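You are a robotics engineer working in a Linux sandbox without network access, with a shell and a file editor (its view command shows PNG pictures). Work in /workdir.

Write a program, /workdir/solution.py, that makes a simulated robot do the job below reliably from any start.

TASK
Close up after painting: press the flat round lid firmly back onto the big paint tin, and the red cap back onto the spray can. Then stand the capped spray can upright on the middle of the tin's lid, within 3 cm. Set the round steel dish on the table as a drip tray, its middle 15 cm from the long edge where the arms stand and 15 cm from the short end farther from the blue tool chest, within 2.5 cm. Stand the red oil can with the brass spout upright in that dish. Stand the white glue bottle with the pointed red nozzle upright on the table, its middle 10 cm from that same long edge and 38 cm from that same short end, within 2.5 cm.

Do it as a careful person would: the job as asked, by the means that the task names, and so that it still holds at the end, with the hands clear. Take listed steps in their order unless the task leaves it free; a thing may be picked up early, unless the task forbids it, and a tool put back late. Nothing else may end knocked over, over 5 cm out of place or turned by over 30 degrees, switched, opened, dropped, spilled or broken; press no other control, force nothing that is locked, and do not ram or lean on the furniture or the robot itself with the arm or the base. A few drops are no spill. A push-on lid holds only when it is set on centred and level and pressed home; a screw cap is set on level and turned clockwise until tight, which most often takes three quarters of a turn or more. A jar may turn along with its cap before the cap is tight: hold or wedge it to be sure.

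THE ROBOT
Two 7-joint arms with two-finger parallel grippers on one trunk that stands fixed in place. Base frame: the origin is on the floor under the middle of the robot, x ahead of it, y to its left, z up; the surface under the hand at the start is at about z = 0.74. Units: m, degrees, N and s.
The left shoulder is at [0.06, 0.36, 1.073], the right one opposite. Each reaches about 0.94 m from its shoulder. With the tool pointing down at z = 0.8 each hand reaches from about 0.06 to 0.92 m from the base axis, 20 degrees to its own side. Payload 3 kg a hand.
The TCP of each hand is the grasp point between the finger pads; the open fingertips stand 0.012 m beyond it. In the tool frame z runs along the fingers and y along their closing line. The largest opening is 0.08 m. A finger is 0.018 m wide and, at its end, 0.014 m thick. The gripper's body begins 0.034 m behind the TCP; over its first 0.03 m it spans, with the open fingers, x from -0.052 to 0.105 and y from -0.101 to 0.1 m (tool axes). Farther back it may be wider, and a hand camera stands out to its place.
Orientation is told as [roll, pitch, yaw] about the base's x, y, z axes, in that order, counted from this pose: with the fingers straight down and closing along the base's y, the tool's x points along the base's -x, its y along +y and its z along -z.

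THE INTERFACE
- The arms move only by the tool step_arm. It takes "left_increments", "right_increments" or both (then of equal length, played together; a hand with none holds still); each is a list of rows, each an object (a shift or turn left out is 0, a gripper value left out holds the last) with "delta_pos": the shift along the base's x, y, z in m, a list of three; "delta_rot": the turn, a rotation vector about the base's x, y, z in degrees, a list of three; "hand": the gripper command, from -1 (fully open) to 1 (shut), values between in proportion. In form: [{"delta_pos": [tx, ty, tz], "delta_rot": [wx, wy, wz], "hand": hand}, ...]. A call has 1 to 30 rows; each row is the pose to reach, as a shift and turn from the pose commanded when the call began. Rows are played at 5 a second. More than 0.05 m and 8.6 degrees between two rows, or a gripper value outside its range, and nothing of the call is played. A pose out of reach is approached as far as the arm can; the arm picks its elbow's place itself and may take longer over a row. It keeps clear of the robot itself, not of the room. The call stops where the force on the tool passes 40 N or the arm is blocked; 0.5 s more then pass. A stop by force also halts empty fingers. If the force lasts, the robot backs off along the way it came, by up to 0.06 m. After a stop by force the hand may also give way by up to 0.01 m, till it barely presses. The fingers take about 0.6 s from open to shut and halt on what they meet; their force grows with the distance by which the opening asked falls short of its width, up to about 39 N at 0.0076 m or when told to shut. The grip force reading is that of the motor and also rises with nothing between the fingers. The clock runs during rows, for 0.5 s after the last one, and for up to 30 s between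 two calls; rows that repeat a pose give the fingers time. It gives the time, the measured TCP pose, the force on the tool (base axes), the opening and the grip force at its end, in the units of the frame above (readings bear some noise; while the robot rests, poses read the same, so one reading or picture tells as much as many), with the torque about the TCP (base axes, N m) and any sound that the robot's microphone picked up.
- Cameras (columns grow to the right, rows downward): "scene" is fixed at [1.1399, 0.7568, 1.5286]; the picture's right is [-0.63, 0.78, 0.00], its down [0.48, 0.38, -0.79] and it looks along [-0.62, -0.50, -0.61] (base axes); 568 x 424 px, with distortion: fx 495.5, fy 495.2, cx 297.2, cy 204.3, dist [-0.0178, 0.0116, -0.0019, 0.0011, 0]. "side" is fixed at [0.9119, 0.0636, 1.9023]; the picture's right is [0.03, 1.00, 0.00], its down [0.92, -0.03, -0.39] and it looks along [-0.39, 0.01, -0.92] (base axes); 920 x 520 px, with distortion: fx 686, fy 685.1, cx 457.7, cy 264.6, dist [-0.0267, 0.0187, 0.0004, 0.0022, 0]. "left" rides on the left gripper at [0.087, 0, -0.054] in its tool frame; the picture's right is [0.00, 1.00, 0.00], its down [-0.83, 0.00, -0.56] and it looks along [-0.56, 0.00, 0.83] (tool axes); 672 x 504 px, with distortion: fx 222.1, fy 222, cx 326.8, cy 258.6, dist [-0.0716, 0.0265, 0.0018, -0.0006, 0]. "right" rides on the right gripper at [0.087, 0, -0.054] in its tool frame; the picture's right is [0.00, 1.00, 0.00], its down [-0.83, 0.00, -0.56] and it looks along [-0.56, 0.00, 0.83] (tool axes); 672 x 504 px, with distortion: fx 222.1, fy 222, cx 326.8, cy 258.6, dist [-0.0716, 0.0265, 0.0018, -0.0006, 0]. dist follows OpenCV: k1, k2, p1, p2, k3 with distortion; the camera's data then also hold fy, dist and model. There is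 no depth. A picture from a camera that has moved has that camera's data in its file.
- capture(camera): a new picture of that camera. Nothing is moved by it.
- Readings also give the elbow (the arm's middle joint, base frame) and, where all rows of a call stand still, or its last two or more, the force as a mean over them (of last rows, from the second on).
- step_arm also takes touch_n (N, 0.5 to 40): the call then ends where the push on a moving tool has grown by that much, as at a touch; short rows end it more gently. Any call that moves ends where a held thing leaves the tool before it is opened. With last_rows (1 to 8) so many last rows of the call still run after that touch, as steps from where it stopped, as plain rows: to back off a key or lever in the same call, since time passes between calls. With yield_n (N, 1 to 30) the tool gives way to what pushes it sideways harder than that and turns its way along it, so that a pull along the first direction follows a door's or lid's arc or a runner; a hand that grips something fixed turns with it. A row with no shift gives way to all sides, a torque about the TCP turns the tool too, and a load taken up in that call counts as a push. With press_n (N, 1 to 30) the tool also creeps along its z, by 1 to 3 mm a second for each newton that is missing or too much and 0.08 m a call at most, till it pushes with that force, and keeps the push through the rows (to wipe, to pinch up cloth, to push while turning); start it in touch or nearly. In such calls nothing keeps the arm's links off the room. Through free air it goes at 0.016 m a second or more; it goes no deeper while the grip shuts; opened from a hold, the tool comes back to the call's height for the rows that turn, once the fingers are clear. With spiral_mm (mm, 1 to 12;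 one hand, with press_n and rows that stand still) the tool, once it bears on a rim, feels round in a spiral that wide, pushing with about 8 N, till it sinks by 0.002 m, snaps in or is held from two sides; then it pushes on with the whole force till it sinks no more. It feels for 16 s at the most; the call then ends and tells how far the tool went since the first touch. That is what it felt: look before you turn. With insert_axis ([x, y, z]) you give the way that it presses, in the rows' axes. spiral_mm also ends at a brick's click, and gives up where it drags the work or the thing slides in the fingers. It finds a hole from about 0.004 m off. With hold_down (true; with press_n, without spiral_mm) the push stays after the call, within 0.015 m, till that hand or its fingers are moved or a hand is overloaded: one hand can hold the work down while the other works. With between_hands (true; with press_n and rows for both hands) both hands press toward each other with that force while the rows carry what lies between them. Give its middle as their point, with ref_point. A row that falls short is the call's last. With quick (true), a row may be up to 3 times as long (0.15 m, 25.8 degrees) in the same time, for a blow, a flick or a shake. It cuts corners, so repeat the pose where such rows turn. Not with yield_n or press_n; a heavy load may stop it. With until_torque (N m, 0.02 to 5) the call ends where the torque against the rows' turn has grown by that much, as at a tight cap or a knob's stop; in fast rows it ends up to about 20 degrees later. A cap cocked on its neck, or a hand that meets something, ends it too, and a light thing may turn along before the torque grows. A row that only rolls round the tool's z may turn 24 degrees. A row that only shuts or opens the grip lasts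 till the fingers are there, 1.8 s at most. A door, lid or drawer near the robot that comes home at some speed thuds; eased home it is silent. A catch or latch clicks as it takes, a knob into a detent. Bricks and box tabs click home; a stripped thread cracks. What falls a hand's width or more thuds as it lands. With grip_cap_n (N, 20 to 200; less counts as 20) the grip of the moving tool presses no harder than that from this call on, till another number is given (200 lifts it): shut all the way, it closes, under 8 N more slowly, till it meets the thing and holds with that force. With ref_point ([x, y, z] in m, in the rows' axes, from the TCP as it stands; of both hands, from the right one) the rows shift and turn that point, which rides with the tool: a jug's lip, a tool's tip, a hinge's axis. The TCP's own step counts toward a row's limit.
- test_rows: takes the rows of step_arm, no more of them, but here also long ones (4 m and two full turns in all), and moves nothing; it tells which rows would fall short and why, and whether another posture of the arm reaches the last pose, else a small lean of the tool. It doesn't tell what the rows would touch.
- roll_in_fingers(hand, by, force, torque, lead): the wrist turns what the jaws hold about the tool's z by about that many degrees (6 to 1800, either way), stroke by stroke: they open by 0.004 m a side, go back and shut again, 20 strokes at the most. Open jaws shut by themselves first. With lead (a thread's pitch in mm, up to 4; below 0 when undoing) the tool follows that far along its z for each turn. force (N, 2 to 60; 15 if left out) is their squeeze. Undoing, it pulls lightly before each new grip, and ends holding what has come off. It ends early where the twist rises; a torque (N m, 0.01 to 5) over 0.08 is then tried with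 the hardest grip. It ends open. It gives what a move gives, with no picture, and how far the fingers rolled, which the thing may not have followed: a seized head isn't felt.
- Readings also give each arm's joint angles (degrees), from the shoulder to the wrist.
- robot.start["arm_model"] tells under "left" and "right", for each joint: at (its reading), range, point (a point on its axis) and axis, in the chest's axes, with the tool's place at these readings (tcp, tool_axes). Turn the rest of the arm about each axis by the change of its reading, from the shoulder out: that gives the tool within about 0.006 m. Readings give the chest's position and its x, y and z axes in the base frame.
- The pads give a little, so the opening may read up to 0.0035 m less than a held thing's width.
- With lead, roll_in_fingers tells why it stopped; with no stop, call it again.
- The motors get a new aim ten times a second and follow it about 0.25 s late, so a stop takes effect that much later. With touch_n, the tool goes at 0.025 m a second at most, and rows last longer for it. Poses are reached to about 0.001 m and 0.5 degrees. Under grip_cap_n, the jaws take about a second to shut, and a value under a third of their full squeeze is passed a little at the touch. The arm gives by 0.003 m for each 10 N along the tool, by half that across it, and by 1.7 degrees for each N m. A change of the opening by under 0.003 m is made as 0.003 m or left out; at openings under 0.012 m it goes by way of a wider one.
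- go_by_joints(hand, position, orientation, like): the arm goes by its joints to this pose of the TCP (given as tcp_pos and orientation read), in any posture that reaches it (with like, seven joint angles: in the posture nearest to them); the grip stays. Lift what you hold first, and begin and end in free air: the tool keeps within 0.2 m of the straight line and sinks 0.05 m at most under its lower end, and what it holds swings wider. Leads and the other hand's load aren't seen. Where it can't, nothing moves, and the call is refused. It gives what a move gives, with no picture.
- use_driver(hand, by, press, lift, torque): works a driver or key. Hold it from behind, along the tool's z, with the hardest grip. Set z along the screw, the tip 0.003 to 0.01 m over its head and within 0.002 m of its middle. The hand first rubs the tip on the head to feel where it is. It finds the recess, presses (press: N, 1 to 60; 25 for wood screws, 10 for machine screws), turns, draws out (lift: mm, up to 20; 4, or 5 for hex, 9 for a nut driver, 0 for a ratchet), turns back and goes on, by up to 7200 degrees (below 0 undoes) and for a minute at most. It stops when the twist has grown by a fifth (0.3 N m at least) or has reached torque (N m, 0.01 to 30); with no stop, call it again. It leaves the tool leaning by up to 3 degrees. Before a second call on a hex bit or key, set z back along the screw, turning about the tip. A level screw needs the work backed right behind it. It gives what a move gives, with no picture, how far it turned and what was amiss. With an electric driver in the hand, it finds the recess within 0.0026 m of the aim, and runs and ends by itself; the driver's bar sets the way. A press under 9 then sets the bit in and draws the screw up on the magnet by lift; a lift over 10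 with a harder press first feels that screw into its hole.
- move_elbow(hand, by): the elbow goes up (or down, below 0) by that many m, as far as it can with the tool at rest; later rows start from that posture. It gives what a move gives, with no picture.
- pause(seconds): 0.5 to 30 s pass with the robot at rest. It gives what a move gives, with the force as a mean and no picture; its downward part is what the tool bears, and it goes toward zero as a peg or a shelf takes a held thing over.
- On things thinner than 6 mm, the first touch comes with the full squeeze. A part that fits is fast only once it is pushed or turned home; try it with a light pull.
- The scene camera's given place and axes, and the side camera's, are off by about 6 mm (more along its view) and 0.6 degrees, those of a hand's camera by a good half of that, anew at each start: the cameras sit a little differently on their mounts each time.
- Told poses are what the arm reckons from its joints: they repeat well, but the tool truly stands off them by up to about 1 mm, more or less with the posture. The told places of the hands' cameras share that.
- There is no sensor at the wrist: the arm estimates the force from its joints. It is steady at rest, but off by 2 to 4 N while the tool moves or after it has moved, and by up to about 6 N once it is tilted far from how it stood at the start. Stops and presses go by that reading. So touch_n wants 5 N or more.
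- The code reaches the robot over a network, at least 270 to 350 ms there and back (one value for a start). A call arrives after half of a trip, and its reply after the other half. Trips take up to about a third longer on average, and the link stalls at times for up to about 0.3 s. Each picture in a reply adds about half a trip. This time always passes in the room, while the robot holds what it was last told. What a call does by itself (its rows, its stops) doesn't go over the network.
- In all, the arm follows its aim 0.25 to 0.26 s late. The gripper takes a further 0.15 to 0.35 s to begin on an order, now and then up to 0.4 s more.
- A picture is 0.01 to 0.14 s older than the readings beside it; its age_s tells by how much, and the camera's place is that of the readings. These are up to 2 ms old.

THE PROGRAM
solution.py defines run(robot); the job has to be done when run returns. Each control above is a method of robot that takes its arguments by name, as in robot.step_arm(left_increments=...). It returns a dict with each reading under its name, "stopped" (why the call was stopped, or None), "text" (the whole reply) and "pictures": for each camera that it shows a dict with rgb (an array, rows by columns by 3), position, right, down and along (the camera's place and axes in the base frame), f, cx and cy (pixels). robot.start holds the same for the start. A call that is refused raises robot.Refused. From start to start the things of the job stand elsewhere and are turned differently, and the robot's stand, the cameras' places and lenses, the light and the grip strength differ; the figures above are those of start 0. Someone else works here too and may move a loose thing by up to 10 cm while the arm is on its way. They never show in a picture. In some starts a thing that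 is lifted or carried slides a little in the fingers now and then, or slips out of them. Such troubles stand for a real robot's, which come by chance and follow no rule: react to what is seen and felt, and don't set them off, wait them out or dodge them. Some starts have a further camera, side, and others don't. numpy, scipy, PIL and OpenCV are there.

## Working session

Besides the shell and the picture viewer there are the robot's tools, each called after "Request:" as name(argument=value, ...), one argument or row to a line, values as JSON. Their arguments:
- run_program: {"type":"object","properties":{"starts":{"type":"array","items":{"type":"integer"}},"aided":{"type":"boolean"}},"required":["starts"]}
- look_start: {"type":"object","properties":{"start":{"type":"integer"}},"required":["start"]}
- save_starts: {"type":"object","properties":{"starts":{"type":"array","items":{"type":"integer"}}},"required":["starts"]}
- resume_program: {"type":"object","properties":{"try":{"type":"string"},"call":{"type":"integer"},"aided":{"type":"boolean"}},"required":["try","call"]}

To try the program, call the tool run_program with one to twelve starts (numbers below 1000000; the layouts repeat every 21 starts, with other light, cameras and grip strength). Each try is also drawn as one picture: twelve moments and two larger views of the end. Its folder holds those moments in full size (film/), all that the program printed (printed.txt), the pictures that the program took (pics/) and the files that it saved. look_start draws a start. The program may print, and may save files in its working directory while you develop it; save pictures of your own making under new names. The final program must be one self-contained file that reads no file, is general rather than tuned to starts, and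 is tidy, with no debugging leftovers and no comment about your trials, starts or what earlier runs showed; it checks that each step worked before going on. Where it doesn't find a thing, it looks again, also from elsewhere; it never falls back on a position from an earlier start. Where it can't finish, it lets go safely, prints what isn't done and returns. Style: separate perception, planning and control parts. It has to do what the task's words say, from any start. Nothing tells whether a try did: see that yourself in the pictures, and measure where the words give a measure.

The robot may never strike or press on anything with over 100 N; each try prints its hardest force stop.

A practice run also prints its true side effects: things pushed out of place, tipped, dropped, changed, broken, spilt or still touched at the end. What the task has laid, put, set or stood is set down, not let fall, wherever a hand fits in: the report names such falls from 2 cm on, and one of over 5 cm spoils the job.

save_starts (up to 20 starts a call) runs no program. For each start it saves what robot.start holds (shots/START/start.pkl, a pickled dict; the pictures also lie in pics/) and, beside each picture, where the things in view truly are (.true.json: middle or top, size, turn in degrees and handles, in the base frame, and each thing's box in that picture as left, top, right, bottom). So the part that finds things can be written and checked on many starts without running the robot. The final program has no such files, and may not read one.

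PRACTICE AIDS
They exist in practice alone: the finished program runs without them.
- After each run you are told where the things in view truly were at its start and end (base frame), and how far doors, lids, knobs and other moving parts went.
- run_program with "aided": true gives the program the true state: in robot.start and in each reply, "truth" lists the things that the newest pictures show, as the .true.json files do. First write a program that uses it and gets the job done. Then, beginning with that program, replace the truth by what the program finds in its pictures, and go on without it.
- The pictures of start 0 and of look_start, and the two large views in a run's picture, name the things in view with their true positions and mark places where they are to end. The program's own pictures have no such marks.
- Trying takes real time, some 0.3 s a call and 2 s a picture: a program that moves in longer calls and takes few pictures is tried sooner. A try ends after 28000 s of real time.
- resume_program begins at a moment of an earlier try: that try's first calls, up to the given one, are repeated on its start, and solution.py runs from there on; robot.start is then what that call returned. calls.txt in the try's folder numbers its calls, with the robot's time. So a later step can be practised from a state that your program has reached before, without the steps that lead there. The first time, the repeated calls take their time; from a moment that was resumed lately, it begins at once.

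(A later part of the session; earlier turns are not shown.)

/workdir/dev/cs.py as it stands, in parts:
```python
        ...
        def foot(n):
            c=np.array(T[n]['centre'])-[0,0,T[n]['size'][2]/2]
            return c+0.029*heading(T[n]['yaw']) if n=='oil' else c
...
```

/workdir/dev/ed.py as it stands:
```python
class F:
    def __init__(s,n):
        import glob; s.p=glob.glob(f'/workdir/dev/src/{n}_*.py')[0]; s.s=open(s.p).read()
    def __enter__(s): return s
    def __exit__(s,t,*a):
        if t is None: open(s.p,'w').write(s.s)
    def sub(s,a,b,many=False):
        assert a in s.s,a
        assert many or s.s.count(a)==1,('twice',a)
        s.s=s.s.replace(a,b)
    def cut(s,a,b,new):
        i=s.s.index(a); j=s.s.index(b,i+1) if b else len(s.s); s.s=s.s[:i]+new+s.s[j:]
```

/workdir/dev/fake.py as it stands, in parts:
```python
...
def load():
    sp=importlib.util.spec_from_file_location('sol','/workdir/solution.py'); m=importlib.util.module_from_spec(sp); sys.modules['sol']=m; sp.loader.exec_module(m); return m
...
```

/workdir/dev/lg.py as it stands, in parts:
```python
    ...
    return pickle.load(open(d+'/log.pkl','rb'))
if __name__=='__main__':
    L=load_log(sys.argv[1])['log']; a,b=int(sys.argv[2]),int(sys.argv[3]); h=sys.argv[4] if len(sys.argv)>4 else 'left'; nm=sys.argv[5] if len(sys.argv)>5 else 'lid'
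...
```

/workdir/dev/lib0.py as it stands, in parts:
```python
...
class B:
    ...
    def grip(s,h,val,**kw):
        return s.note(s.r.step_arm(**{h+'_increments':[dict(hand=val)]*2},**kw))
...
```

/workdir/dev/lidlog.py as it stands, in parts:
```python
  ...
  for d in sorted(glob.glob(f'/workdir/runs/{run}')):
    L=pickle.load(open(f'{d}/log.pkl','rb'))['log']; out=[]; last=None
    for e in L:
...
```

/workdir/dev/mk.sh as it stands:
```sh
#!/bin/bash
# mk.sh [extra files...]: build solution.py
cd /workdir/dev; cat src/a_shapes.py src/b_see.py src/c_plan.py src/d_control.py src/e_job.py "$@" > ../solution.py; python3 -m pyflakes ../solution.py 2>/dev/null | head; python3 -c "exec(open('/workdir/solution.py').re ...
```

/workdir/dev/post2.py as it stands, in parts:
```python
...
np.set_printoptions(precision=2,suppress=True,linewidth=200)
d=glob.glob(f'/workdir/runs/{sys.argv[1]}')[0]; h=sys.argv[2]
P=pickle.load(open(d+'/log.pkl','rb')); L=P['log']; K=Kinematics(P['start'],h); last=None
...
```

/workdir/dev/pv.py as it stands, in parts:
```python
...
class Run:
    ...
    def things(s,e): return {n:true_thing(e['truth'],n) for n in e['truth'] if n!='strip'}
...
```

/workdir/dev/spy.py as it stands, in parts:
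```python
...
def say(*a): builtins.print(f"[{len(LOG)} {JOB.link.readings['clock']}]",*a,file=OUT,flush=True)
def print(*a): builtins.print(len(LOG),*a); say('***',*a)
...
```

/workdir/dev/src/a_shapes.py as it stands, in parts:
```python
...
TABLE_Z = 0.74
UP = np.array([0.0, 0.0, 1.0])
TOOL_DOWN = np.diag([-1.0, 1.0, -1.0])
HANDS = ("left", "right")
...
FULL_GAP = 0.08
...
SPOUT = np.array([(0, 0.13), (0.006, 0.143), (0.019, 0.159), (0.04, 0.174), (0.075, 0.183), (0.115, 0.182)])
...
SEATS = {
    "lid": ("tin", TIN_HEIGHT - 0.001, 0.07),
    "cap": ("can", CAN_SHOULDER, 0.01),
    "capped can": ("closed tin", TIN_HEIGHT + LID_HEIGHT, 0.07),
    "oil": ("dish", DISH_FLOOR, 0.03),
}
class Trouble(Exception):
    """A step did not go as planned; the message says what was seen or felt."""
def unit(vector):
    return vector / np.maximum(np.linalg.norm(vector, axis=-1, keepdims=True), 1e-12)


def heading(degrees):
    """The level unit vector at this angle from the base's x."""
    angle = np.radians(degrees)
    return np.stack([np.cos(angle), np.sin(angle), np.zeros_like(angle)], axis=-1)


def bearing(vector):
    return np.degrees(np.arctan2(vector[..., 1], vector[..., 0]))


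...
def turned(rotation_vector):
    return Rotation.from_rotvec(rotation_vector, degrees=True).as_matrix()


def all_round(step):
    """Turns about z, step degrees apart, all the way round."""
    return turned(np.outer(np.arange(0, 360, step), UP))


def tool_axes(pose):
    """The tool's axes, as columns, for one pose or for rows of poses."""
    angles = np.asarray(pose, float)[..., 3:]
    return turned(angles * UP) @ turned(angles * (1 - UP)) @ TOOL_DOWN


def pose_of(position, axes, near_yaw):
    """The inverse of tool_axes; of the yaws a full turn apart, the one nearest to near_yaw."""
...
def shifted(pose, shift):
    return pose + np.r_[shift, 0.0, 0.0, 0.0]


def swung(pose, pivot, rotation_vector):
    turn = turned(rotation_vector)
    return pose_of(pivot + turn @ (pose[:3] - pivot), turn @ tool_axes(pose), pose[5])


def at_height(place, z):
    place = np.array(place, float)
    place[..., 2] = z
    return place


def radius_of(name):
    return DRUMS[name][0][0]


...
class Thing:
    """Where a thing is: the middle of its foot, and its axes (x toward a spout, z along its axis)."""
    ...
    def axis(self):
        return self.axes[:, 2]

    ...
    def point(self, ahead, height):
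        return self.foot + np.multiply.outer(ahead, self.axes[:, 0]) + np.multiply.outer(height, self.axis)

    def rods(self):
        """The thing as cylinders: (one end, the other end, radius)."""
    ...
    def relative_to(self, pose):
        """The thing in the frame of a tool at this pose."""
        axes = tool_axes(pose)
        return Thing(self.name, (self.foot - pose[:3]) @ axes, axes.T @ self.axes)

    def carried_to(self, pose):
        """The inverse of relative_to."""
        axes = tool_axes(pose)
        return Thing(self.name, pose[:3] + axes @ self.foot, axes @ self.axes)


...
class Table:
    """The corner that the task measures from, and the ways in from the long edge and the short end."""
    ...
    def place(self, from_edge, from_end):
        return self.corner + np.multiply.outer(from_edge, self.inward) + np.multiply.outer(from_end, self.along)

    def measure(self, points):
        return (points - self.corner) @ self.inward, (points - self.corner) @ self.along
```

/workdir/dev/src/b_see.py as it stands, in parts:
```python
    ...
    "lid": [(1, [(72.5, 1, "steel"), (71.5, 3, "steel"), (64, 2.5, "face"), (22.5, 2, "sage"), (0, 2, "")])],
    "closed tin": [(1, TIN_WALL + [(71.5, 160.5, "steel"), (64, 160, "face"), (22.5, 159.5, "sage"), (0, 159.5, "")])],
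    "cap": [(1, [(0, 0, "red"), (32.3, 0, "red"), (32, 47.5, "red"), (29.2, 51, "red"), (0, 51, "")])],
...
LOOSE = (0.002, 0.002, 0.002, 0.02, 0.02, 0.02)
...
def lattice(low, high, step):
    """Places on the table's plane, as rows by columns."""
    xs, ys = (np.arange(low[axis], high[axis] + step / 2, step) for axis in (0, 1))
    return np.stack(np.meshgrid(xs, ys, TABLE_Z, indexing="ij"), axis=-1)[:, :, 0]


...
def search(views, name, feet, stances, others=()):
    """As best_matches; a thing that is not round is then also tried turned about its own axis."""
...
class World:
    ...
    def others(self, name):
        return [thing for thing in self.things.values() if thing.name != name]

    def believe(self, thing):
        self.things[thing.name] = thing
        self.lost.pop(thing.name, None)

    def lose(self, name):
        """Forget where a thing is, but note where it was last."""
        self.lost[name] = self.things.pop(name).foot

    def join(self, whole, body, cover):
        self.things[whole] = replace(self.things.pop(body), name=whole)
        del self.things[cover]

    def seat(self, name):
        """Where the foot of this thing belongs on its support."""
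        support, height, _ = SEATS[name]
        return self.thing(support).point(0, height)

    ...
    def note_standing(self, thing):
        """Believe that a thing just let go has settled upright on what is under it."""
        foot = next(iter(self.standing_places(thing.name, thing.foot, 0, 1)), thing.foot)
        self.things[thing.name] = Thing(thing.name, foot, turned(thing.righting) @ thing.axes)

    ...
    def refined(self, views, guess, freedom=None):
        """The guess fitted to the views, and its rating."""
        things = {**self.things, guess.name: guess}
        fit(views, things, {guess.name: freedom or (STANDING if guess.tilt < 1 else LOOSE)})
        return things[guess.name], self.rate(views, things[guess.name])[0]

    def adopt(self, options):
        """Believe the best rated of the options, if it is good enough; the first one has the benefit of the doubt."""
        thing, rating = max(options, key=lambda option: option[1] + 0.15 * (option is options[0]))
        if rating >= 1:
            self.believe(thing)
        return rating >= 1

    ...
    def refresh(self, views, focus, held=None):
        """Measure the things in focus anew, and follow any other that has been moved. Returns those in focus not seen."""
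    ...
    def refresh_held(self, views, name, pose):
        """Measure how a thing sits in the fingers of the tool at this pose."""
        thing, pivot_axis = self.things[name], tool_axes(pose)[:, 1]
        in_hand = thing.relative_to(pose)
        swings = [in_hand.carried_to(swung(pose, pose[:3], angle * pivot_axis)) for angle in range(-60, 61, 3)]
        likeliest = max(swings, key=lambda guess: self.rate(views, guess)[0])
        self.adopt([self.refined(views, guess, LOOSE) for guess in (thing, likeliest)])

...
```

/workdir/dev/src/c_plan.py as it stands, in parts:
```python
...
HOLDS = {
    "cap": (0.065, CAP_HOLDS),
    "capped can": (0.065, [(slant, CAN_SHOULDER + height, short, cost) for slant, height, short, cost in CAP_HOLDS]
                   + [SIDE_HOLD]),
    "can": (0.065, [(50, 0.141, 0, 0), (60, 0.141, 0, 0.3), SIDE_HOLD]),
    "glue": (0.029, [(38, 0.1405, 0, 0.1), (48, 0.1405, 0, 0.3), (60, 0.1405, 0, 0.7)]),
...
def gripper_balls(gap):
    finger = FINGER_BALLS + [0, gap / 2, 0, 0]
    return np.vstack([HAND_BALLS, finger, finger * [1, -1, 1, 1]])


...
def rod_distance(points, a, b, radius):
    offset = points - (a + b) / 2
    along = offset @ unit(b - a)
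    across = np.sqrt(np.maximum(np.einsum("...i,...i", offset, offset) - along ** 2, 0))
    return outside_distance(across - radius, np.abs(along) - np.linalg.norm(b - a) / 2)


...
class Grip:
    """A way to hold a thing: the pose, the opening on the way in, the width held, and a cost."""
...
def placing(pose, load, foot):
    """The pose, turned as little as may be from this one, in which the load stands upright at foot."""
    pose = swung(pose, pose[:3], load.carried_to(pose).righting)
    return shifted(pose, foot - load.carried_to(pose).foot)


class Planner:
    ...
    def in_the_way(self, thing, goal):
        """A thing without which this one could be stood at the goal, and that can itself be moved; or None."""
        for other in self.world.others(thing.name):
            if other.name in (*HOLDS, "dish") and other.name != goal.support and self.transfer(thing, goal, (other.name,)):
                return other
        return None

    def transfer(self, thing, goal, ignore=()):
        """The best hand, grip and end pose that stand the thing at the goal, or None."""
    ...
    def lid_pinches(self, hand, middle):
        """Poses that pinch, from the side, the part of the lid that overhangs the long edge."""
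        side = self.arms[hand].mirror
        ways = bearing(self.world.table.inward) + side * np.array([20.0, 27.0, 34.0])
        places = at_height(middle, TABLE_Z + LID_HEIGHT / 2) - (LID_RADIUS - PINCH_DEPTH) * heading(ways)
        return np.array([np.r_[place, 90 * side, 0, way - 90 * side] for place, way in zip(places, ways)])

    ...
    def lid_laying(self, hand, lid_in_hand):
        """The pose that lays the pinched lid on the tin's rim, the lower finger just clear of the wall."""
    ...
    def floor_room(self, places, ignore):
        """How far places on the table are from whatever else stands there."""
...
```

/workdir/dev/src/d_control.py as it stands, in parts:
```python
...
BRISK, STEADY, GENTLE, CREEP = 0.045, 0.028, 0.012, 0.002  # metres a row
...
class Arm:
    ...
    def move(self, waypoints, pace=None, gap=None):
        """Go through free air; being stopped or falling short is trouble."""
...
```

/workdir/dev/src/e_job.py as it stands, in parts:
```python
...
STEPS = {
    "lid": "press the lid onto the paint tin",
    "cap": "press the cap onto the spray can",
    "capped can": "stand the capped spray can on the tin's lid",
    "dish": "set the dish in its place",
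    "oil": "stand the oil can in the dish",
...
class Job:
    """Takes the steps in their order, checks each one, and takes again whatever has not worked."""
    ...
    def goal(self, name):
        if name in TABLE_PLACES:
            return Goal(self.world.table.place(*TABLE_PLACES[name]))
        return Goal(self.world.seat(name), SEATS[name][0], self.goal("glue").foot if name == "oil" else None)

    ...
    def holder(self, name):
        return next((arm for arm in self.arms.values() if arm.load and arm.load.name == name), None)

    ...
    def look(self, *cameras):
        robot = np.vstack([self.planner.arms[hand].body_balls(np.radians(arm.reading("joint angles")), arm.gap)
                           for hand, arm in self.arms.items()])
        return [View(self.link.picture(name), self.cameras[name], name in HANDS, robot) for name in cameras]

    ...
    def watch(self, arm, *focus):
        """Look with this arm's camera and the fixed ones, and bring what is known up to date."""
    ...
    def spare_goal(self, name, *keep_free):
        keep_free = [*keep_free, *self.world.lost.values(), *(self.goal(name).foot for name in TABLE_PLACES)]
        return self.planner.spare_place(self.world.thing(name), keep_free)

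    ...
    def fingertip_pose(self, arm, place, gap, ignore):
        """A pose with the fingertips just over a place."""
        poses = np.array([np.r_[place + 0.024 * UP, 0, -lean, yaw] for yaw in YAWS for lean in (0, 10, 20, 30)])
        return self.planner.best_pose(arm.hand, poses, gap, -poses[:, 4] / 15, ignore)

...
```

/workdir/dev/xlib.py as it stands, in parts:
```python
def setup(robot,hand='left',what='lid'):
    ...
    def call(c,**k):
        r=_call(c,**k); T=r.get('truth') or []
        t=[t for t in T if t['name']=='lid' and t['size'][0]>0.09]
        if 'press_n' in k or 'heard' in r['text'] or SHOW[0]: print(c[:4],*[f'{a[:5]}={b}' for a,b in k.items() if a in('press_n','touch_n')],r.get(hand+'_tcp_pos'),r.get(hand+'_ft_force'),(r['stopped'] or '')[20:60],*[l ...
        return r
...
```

```bash
cd /workdir/dev && cat > tr.py <<'EOF'
"""tr.py RUN a b name: beliefs (say.txt) beside truth"""
import sys,re,glob,pickle,numpy as np
d=glob.glob(f'/workdir/runs/{sys.argv[1]}')[0]; a,b=int(sys.argv[2]),int(sys.argv[3]); nm=sys.argv[4]
L=pickle.load(open(d+'/log.pkl','rb'))['log']
for l in open(d+'/say.txt'):
    n=int(l[1:].split()[0]) if l[0]=='[' else -1
    if a<=n<=b and (f' {nm} ' in l or '***' in l or 'heard' in l):
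        t=L[n-1]['truth'].get({'capped can':'can','closed tin':'tin'}.get(nm,nm),{})
        print(re.sub(r' [\d.]+\]',']',l.strip(),1)[:170],*(['|T',t['centre'],t['foot_top_z'],t['yaw'],t['tilt']] if t and '***' not in l and 'heard' not in l else []))
EOF
python3 tr.py 023_start1 80 112 cap; echo; python3 tr.py 023_start6 88 155 cap; echo; python3 tr.py 023_start6 228 255 glue; echo; python3 tr.py 023_start0 165 240 glue; echo;  python3 tr.py 023_start7 143 151 oil | head -4
```

```text
[88]     step_arm close_tin/press_lid ['heard: snap']
[93] cap_can/bring/pick/pick cap True [1.57, 1.57, 1.57, 0.19] [0.5503 0.1785 0.74  ] tilt 0 d [-0.3 -0.8  0. ] |T [0.55, 0.18, 0.766] [0.74, 0.791] -90.0 0
[100] cap_can/bring cap False [0.78, 0.79] [0.4895 0.023  0.9426] tilt 0 d [0. 0. 0.] |T [0.489, 0.024, 0.948] [0.922, 0.974] -90.0 0
[103] *** Trouble: the cap did not come to rest at the height of its place
[107] cap_can/bring cap False [0.8, 0.86] [0.4894 0.0217 0.9431] tilt 0 d [0. 0. 0.] |T [0.489, 0.023, 0.949] [0.922, 0.975] -90.0 0
[110] *** Trouble: the cap did not come to rest at the height of its place

[90] *** DROP cap 120
[91] *** Trouble: dropped on purpose
[97] find_lost_things cap True [0.0, 0.09, 0.0, 1.02, 1.02, 0.63, 0.22, 0.18, 0.09, 0.22, 0.1, 0.17, 0.33, 0.17, 0.15] [ 0.44   -0.0397  0.772 ] tilt 91 |T [0.469, 0.382, 0.787] [0.748, 0.826] -155.0 91
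[103] cap_can/bring/pick/pick/make_room/bring/pick/pick cap False [0.86, -0.1, 0.03, 0.0] [ 0.44   -0.0397  0.772 ] tilt 91 d [0. 0. 0.] |T [0.469, 0.382, 0.787] [0.748, 0.826] -155.0 91
[117] *** Trouble: no hand has room to move the cap
[121] cap_can/bring/pick/pick cap False [0.0, 0.2, -0.0, 0.0] [ 0.44   -0.0397  0.772 ] tilt 91 d [0. 0. 0.] |T [0.469, 0.382, 0.787] [0.748, 0.826] -155.0 91
[121] *** Trouble: not where it was: the cap
[124] find_lost_things cap False [0.0, 0.04, -0.01, 0.32, 0.3, 0.55, 0.2, 0.2, 0.1, 0.16, 0.2, 0.2, 0.32, 0.27, 0.24] |T [0.469, 0.382, 0.787] [0.748, 0.826] -155.0 91
[136] find_lost_things/<genexpr> cap False [0.17, 0.06, 0.04, 0.59, 0.57, 0.6, 0.08, 0.16, 0.05, 0.19, 0.16, 0.08, 0.17, 0.17, 0.12] |T [0.469, 0.382, 0.787] [0.748, 0.826] -155.0 91
[136] find_lost_things/<genexpr> cap True [0.84, 0.81, 0.62, 1.57, 1.57, 1.3, 0.08, 0.16, 0.05, 0.19, 0.16, 0.08, 0.17, 0.17, 0.12] [0.7259 0.5895 0.77  ] tilt 89 |T [0.469, 0.382, 0.787] [0.748, 0.826] -155.0 91
[142] cap_can/bring/pick/pick cap True [1.74, 1.12, 0.95, 0.77] [0.7254 0.5885 0.7711] tilt 88 d [-0.5 -1.   1.2] |T [0.715, 0.609, 0.773] [0.727, 0.819] 26.0 90
[150] cap_can/bring cap True [1.59, 1.59] [0.4573 0.0728 0.9424] tilt 1 d [-0.9  1.  -0.4] |T [0.458, 0.073, 0.965] [0.938, 0.993] -120.0 178
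[153] *** Trouble: the cap did not come to rest at the height of its place

[229] *** DROP glue 305
[230] *** Trouble: dropped on purpose
[236] find_lost_things glue True [0.58, 0.56, 0.36, 1.18, 0.62, 0.53] [0.9357 0.301  0.7593] tilt 91 |T [0.866, 0.246, 0.761] [0.738, 0.783] 129.0 90
[241] bring/pick/pick glue False [0.01, 0.4, 0.26, 0.28] [0.9357 0.301  0.7593] tilt 91 d [0. 0. 0.] |T [0.918, 0.213, 0.761] [0.738, 0.783] 134.0 90
[241] *** Trouble: not where it was: the glue
[244] find_lost_things glue True [0.52, 0.34, 0.3, 1.79, 1.64, 0.75] [0.9821 0.2726 0.762 ] tilt 91 |T [0.918, 0.213, 0.761] [0.738, 0.783] 134.0 90
[250] bring/pick/pick glue True [1.93, 0.31, 0.37, 0.3] [0.9806 0.2744 0.7622] tilt 92 d [-1.6  1.7  0.3] |T [0.918, 0.213, 0.761] [0.738, 0.783] 134.0 90
[253] *** Trouble: the hand met something on its way down to the glue

[172] *** Trouble: no hand has room to move the glue
[179] bring/pick/pick glue True [1.76, 1.75, 0.24, 1.08] [0.6995 0.2446 0.74  ] tilt 0 d [-0. -0. -0.] |T [0.699, 0.244, 0.827] [0.74, 0.915] -103.0 0
[184] *** DROP glue 236
[185] *** Trouble: dropped on purpose
[191] find_lost_things glue True [0.44, 0.44, 0.18, 1.17, 0.82, 0.49] [0.7279 0.2126 0.7589] tilt 90 |T [0.645, 0.221, 0.761] [0.738, 0.783] -97.0 90
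[201] *** Trouble: the can left the right hand
[225] *** Trouble: no hand has room to move the glue
[229] bring/pick/pick glue True [1.68, 0.37, 0.26, 0.19] [0.7318 0.2119 0.7611] tilt 91 d [ 3.8 -0.7  2.2] |T [0.645, 0.221, 0.761] [0.738, 0.783] -97.0 90
[234] *** Trouble: the glue left the right hand
[240] find_lost_things glue True [0.33, 0.18, 0.24, 1.52, 0.9, 0.82] [ 0.4787 -0.0352  0.7583] tilt 89 |T [0.48, -0.121, 0.761] [0.738, 0.783] 175.0 90
[240] *** Trouble: no hand has room to move the glue

[144] *** DROP oil 262
[145] *** Trouble: dropped on purpose
[151] find_lost_things oil True [1.7, 1.36, 1.59, 0.47, 0.51, 0.45, -0.0, 0.0, 0.0, -0.0, 0.0, 0.0, 0.01, 0.0, 0.0] [ 0.8401 -0.0074  0.74  ] tilt 0 |T [0.812, -0.007, 0.833] [0.74, 0.926] 1.0 0
[151] *** Trouble: no hand has room to move the oil/workdir/dev/tr.py:9: DeprecationWarning: 'count' is passed as positional argument
  print(re.sub(r' [\d.]+\]',']',l.strip(),1)[:170],*(['|T',t['centre'],t['foot_top_z'],t['yaw'],t['tilt']] if t and '***' not in l and 'heard' not in l else []))
/workdir/dev/tr.py:9: DeprecationWarning: 'count' is passed as positional argument
  print(re.sub(r' [\d.]+\]',']',l.strip(),1)[:170],*(['|T',t['centre'],t['foot_top_z'],t['yaw'],t['tilt']] if t and '***' not in l and 'heard' not in l else []))
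/workdir/dev/tr.py:9: DeprecationWarning: 'count' is passed as positional argument
  print(re.sub(r' [\d.]+\]',']',l.strip(),1)[:170],*(['|T',t['centre'],t['foot_top_z'],t['yaw'],t['tilt']] if t and '***' not in l and 'heard' not in l else []))
/workdir/dev/tr.py:9: DeprecationWarning: 'count' is passed as positional argument
  print(re.sub(r' [\d.]+\]',']',l.strip(),1)[:170],*(['|T',t['centre'],t['foot_top_z'],t['yaw'],t['tilt']] if t and '***' not in l and 'heard' not in l else []))
/workdir/dev/tr.py:9: DeprecationWarning: 'count' is passed as positional argument
  print(re.sub(r' [\d.]+\]',']',l.strip(),1)[:170],*(['|T',t['centre'],t['foot_top_z'],t['yaw'],t['tilt']] if t and '***' not in l and 'heard' not in l else []))
```

```bash
cd /workdir/dev && sed -i "s/l.strip(),1)/l.strip(),count=1)/" tr.py; cat > slides.py <<'EOF'
import sys,re,glob,pickle,numpy as np
src=''.join(open(f).read() for f in sorted(glob.glob('/workdir/dev/src/*.py'))); exec(src)
n=0
for run in sys.argv[1:]:
 for d in sorted(glob.glob(f'/workdir/runs/{run}')):
  try: P=pickle.load(open(d+'/log.pkl','rb'))
  except Exception: continue
  L=P['log'] if isinstance(P,dict) else P; ref={}; n+=1
  for e in L:
    r=e['rep']
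    if 'left_tcp_pos' not in r: continue
    for h in HANDS:
        gap=r[h+'_finger_gap']; p=np.array(r[h+'_tcp_pos']); R=Rotation.from_euler('xyz',r[h+'_orientation'],degrees=True).as_matrix()
        if r[h+'_gripper_force']<20 or gap<0.001: ref.pop(h,None); continue
        T={k:v for k,v in e['truth'].items() if k!='strip' and k!='tin' and 'centre' in v}
        if not T: continue
        if h not in ref:
            k=min(T,key=lambda k:np.linalg.norm(T[k]['centre']-p)); ref[h]=[k,(T[k]['centre']-p)@R,r['clock'],gap]
        k,rel,t0,g0=ref[h]
        if k not in e.get('fresh',[k]): continue
        dd=R@((T[k]['centre']-p)@R-rel)
        if np.linalg.norm(dd)>0.006 and 'left the' not in (r['stopped'] or ''):
            print(d.split('/')[-1],e['n'],k,np.round(1000*dd),'t%.0f'%(r['clock']-t0),g0,gap,T[k]['tilt']); ref[h][1]=(T[k]['centre']-p)@R
print(n)
EOF
python3 slides.py '01[0-2]*' '023*' | head -40; grep -h -E "bring (cap|capped can|dish|oil|glue) " ../runs/016*/say.txt | awk '{print}' | python3 -c "
import sys,re
for l in sys.stdin:
    m=re.search(r'tilt (\d+) d \[(.*)\]',l); d=[float(x) for x in m.group(2).split()]
    if 'False' in l or max(map(abs,d))>5: print(l.strip()[:130])"
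```

```text
010_start1 201 cap [  1.   0. -29.] t5 0.0655 0.0647 2
011_start8 110 dish [  1.  -9. -18.] t6 0.0038 0.0023 1
011_start8 135 glue [-0.  1. -6.] t4 0.0291 0.0291 0
011_start9 284 cap [  1.   1. -20.] t6 0.0655 0.0651 1
023_start1 97 cap [ -0.  -1. -21.] t5 0.0655 0.0653 0
023_start2 145 cap [-4.  4. 10.] t5 0.0654 0.0654 51
023_start2 225 glue [-35.   9.  14.] t7 0.0294 0.0291 43
023_start3 84 cap [  1.   0. -18.] t6 0.0658 0.065 1
023_start3 142 oil [-18.   9.  -8.] t6 0.0087 0.009 40
023_start4 144 oil [-18.   0. -11.] t6 0.0088 0.0088 39
023_start7 144 oil [-16.  -0.  -9.] t6 0.0087 0.0087 37
29
[153 294.4] bring oil True [1.45, 1.44] [ 0.6257 -0.2595  0.8087] tilt 3 d [-6.2 -0.7  0.2]
[128 267.8] cap_can/bring cap True [1.04, 1.42] [ 0.4566 -0.0484  0.9453] tilt 29 d [13.1 10.6  2.2]
[140 274.8] bring oil True [1.77, 1.78] [ 0.5952 -0.2565  0.8032] tilt 4 d [10.4 -2.5 -4.9]
[161 316.5] bring glue True [1.76, 1.76] [ 0.5352 -0.026   0.7649] tilt 0 d [ 1.   0.1 -5.6]
[139 283.9] bring oil True [1.59, 1.58] [ 0.5751 -0.258   0.8066] tilt 2 d [-6.3 -1.7 -1.8]
```

```bash
cd /workdir/dev && cat > /tmp/p3.py <<'EOF'
import sys; sys.path.insert(0,'/workdir/dev')
from ed import F
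with F('b') as f:
    f.cut('    def refresh_held(','    def fallen_near','''    def refresh_held(self, views, name, pose):
        """Measure how a thing has swung and slid in the fingers of the tool at this pose. Returns whether it was seen."""
        thing = self.things[name]
        swings = turned(np.outer(np.arange(-60, 61, 4), tool_axes(pose)[:, 1]))
        slides = np.array([down * UP + ahead * unit(np.cross(UP, tool_axes(pose)[:, 1]))
                           for down in np.arange(-0.036, 0.01, 0.004) for ahead in np.arange(-0.016, 0.017, 0.004)])
        feet = (pose[:3] + swings @ (thing.foot - pose[:3]) + slides[:, None]).reshape(-1, 3)
        guesses = best_matches(views, name, feet, np.tile(swings, (len(slides), 1, 1)), self.others(name))
        return self.adopt([self.refined(views, guess, LOOSE) for guess in (thing, *itertools.islice(guesses, 2))])

''')
    f.cut('def best_matches(','    scores = np.conc','''def best_matches(views, name, feet, stances, others=()):
    """Of the poses (feet with their axes), those that the views show best: in that order, and well apart."""
''')
    f.cut('def search(','def mosaic','''def pairings(feet, stances):
    return np.repeat(feet, len(stances), axis=0), np.tile(stances, (len(feet), 1, 1))


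def search(views, name, feet, stances, others=()):
    """The best matches of any foot with any stance; a thing that is not round is then also turned about its axis."""
    for thing in best_matches(views, name, *pairings(feet, stances), others) if len(feet) else ():
        if name in ("oil", "glue"):
            turns = pairings(places_around(thing.foot, 0.004, 0.004), thing.axes @ all_round(4))
            thing = next(best_matches(views, name, *turns, others))
        yield thing


''')
    f.sub('def best_matches(','''def places_around(middle, radius, step):
    return at_height(lattice(middle - radius, middle + radius, step).reshape(-1, 3), middle[2])


def best_matches(''')
    f.sub('places = lattice(middle - radius, middle + radius, step).reshape(-1, 3)\n','places = at_height(places_around(middle, radius, step), TABLE_Z)\n')
    f.sub('''            around = lattice([-0.06] * 2, [0.06] * 2, 0.006).reshape(-1, 3) * (1 - UP)
''','')
    f.sub('self.seat(name) + around + radius_of','places_around(self.seat(name), 0.06, 0.006) + radius_of')
with F('c') as f:
    f.cut('def grips_on(','def placing(','''def wall_grips(dish):
    return [Grip(np.r_[dish.point(0, 0.032) + 0.0695 * heading(yaw + 90 * side), -19 * side, 0, yaw], 0.036, 0.003)
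            for yaw in YAWS for side in (1, -1)]


def spout_grips(oil):
    grips = []
    for station, roll, lean, flip in itertools.product((2, 3), range(-90, 91, 30), range(-45, 46, 15), (0, 180)):
        ahead, up = unit(SPOUT[station + 1] - SPOUT[station - 1])
        axes = oil.axes @ turned([roll * ahead, 0, roll * up]) @ turned([0, lean, 0]) @ turned(flip * UP) @ TOOL_DOWN
        cost = abs(lean + 5) / 30 + abs(roll) / 20 + 2 * (station - 2) + flip / 900
        grips += [Grip(pose_of(oil.point(*SPOUT[station]), axes, near_yaw), 0.05, 0.0085, cost)
                  for near_yaw in (-180, 180) if axes[2, 2] < -0.4]
    return grips


def axis_grips(thing):
    grips = []
    width, holds = HOLDS[thing.name]
    for slant, height, short, cost in holds:
        if thing.tilt < 5:
            turns = [(0, -slant, yaw) for yaw in YAWS]
        else:
            turns = [(0, (thing.tilt - slant) * (-1) ** half_turns, bearing(thing.axis) + 180 * half_turns)
                     for half_turns in range(-2, 3)]
        poses = [np.r_[thing.point(0, height), turn] for turn in turns]
        for pose, roll in itertools.product(poses, (0,) if thing.tilt < 5 else (0, 20, -20)):
            pose = swung(pose, pose[:3], roll * thing.axis)
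            grips.append(Grip(shifted(pose, -short * tool_axes(pose)[:, 2]), min(width + 0.04, FULL_GAP), width,
                              cost + abs(roll) / 10))
    return grips


def grips_on(thing):
    """The ways to hold a thing: the dish by its wall, the oil can by its spout, the rest across the axis."""
    if thing.name != "oil":
        return wall_grips(thing) if thing.name == "dish" else axis_grips(thing)
    grips = spout_grips(thing)
    balls, poses = gripper_balls(grips[0].opening), np.array([grip.pose for grip in grips])
    points = poses[:, None, :3] + balls[:, :3] @ tool_axes(poses).transpose(0, 2, 1)
    way_down = points + np.multiply.outer(np.arange(0, 0.06, 0.008), UP)[:, None, None]
    clearances = np.min([rod_distance(way_down, *rod) - balls[:, 3] for rod in thing.rods()], axis=(0, 1, 3))
    return list(itertools.compress(grips, clearances > 0.002))


''')
    f.sub('''    "oil": (0.04, [(60, 0.105, 0, 0)]),
}''','''}
# Room to leave under a carried thing that can slide far in the fingers without leaving them.
SAG = {"cap": 0.02, "capped can": 0.01}''')
    f.sub('(*HOLDS, "dish") and','(*HOLDS, "dish", "oil") and')
    f.sub('''        stations = np.linspace(a, b, 2 + int(np.linalg.norm(b - a) / 0.025))''','''        stations = np.linspace(a - SAG.get(load.name, 0) * load.axis, b, 2 + int(np.linalg.norm(b - a) / 0.025))''')
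with F('e') as f:
    f.sub('MAX_ATTEMPTS = 6\nHOVER = 0.08\n','''MAX_ATTEMPTS = 8
HOVER = 0.08
# How high over its support a thing is held while the cameras check both.
CHECK_HEIGHT = {"can": 0.07, "closed tin": 0.04, "dish": 0.055, "table": 0.03}
''')
    f.sub('hover = 0.055 if goal().support in ("can", "dish") else 0.03','hover = CHECK_HEIGHT[goal().support]')
    f.cut('    def watch(','    def look_round','''    def watch(self, arm, *focus):
        """Look with this arm's camera and the fixed ones, and bring what is known up to date.

        It is trouble if a thing in focus is gone. Returns whether the arm's load was measured.
        """
        views = self.look(*([arm.hand] if arm else []), *self.fixed_cameras)
        held = arm.load.name if arm and arm.load else None
        if held:
            self.world.believe(arm.load.carried_to(arm.pose))
        measured = held in focus and self.world.refresh_held(views, held, arm.pose)
        if measured:
            arm.load = self.world.things[held].relative_to(arm.pose)
        unseen = self.world.refresh(views, focus, held)
        for name in unseen:
            self.world.lose(name)
        if unseen:
            raise Trouble(f"not where it was: the {', the '.join(unseen)}")
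        return measured

''')
    f.sub('            self.watch(arm, name, goal().support)\n','            doubt = 0.015 if self.watch(arm, name, goal().support) else 0.04\n')
    f.sub('''        arm.move([shifted(place, rise * UP) for rise in (hover, hover - 0.012)], GENTLE)
''','''        arm.move(shifted(place, hover * UP), GENTLE)
''')
    f.sub('arm.aim[2] > place[2] + 0.015:','arm.aim[2] > place[2] + doubt:')
    f.sub('''        self.grip = None
''','''        self.grip = None
        self.fallen = set()
''')
    f.sub('''        if name not in things or (name in SEATS and SEATS[name][0] not in things) or self.holder(name):
''','''        if name not in things.keys() - self.fallen or (name in SEATS and SEATS[name][0] not in things) or self.holder(name):
''')
    f.sub('''        self.world.things[arm.load.name] = arm.load.carried_to(arm.pose)
        self.world.lose(arm.load.name)
''','''        self.world.believe(arm.load.carried_to(arm.pose))
        self.world.lose(arm.load.name)
        self.fallen.add(arm.load.name)
''')
    f.sub('''        self.world.note_standing(thing)
''','''        self.world.note_standing(thing)
        self.fallen.discard(thing.name)
''')
EOF
python3 /tmp/p3.py; cat > mc.py <<'EOF'
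import sys,pickle,glob,time,numpy as np
from multiprocessing import Pool
src=''.join(open(f).read() for f in sorted(glob.glob('/workdir/dev/src/*.py'))); exec(src)
class R: pass
def job_of(d):
    P=pickle.load(open(d+'/log.pkl','rb')); r=R(); r.start=dict(P['start'],pictures={}); J=Job(r); w=J.world
    w.table=Table(*P['table']); w.clutter=P['clutter'].astype(np.float32)
    w.things={n:Thing(n,*v) for n,v in next(e['belief'] for e in P['log'] if e['belief']).items()}
    return J
def one(d):
    J=job_of(d); w=J.world; rng=np.random.default_rng(1); out=[]
    def moved(n):
        t=w.things[n]
        while True:
            f=t.foot+rng.uniform(0.04,0.1)*heading(rng.uniform(0,360)); m=replace(t,foot=f)
            pts=np.array([p for a,b,r in m.rods() for p in (a,b)]); rr=np.array([r for a,b,r in m.rods() for p in (a,b)])
            if (J.planner.floor_room(pts,(n,))-rr).min()>0.01 and min(w.table.measure(f))>radius_of(n): return m
            if rng.random()<0.002: return t
    for step in STEPS:
        for n in [step]+([SEATS[step][0]] if step in('lid','cap') else []):
            if n=='lid' or (ONLY and n not in ONLY): continue
            old=w.things[n]
            for k in range(N):
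                w.things[n]=moved(n)
                if step=='lid':
                    try:
                        p=J.planner.lid_pinches('left',w.things['lid'].foot)[0]
                        J.planner.lid_laying('left',w.things['lid'].relative_to(p)); J.fingertip_pose(J.arms['left'],w.seat('lid'),0,('lid','tin')); res='ok'
                    except Trouble as e: res='FAIL '+str(e)[:28]
                else:
                    g=J.goal(step); t=w.things[step]; res='ok'
                    if not J.planner.transfer(t,g):
                        res='FAIL'
                        for m in filter(None,(J.planner.in_the_way(t,g),t)):
                            if J.planner.transfer(m,J.spare_goal(m.name,g.foot,m.foot)): res='via '+m.name; break
                out.append((n,res,d[-2:],np.round(w.things[n].foot[:2],2).tolist()))
            w.things[n]=old
        if step=='lid': w.join('closed tin','tin','lid')
        elif step=='cap': w.join('capped can','can','cap')
        else:
            t=w.things[step]; tr=J.planner.transfer(t,J.goal(step)); w.things[step]=t.relative_to(tr.grip.pose).carried_to(tr.place)
    return out
N=int(sys.argv[1]); ONLY=sys.argv[2:]
if __name__=='__main__':
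    import collections
    res=sum(Pool(2).map(one,sorted(glob.glob('/workdir/runs/016*')+glob.glob('/workdir/runs/012_start1[678]'))),[])
    c=collections.defaultdict(list)
    for n,r,d,p in res: c[n,r].append((d,p))
    for k in sorted(c): print(k,len(c[k]),*([f'{d}:{p}' for d,p in c[k][:7]] if k[1]!='ok' else []))
EOF
export OMP_NUM_THREADS=1 OPENBLAS_NUM_THREADS=1; time python3 mc.py 6
```

```text
('can', 'ok') 90
('cap', 'ok') 90
('capped can', 'ok') 90
('dish', 'ok') 90
('glue', 'FAIL') 3 17:[0.94, 0.26] 17:[0.99, 0.26] 41:[0.86, 0.37]
('glue', 'ok') 86
('glue', 'via capped can') 1 41:[0.9, 0.35]
('oil', 'ok') 90
('tin', 'FAIL the hand has no room to lay ') 2 40:[1.01, 0.31] 49:[1.01, 0.26]
('tin', 'FAIL the left hand has no clear p') 10 17:[0.99, 0.32] 18:[0.94, 0.23] 40:[0.97, 0.32] 40:[0.96, 0.34] 40:[0.96, 0.4] 43:[0.97, 0.33] 49:[0.97, 0.28]
('tin', 'ok') 78
real	2m9.932s
user	4m10.906s
sys	0m0.944s
```

```bash
cd /workdir/dev && for d in ../runs/016* ../runs/012*; do ls $d/pics | grep -c side; done | tr '\n' ' '; ls ../shots/*/pics/*side.png | wc -l; python3 - <<'EOF'
from ed import F
with F('e') as f:
    f.sub('for lean in (0, 10, 20, 30)','for lean in (0, 10, 20, 30, 42)')
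EOF
echo "
def NO_SIDE(robot): return True" > noside.py; ./mk.sh spy.py noside.py
```

```text
52 56 64 48 48 50 52 50 48 50 56 48 48 56 48 72 48 48 40
1882 ../solution.py
```

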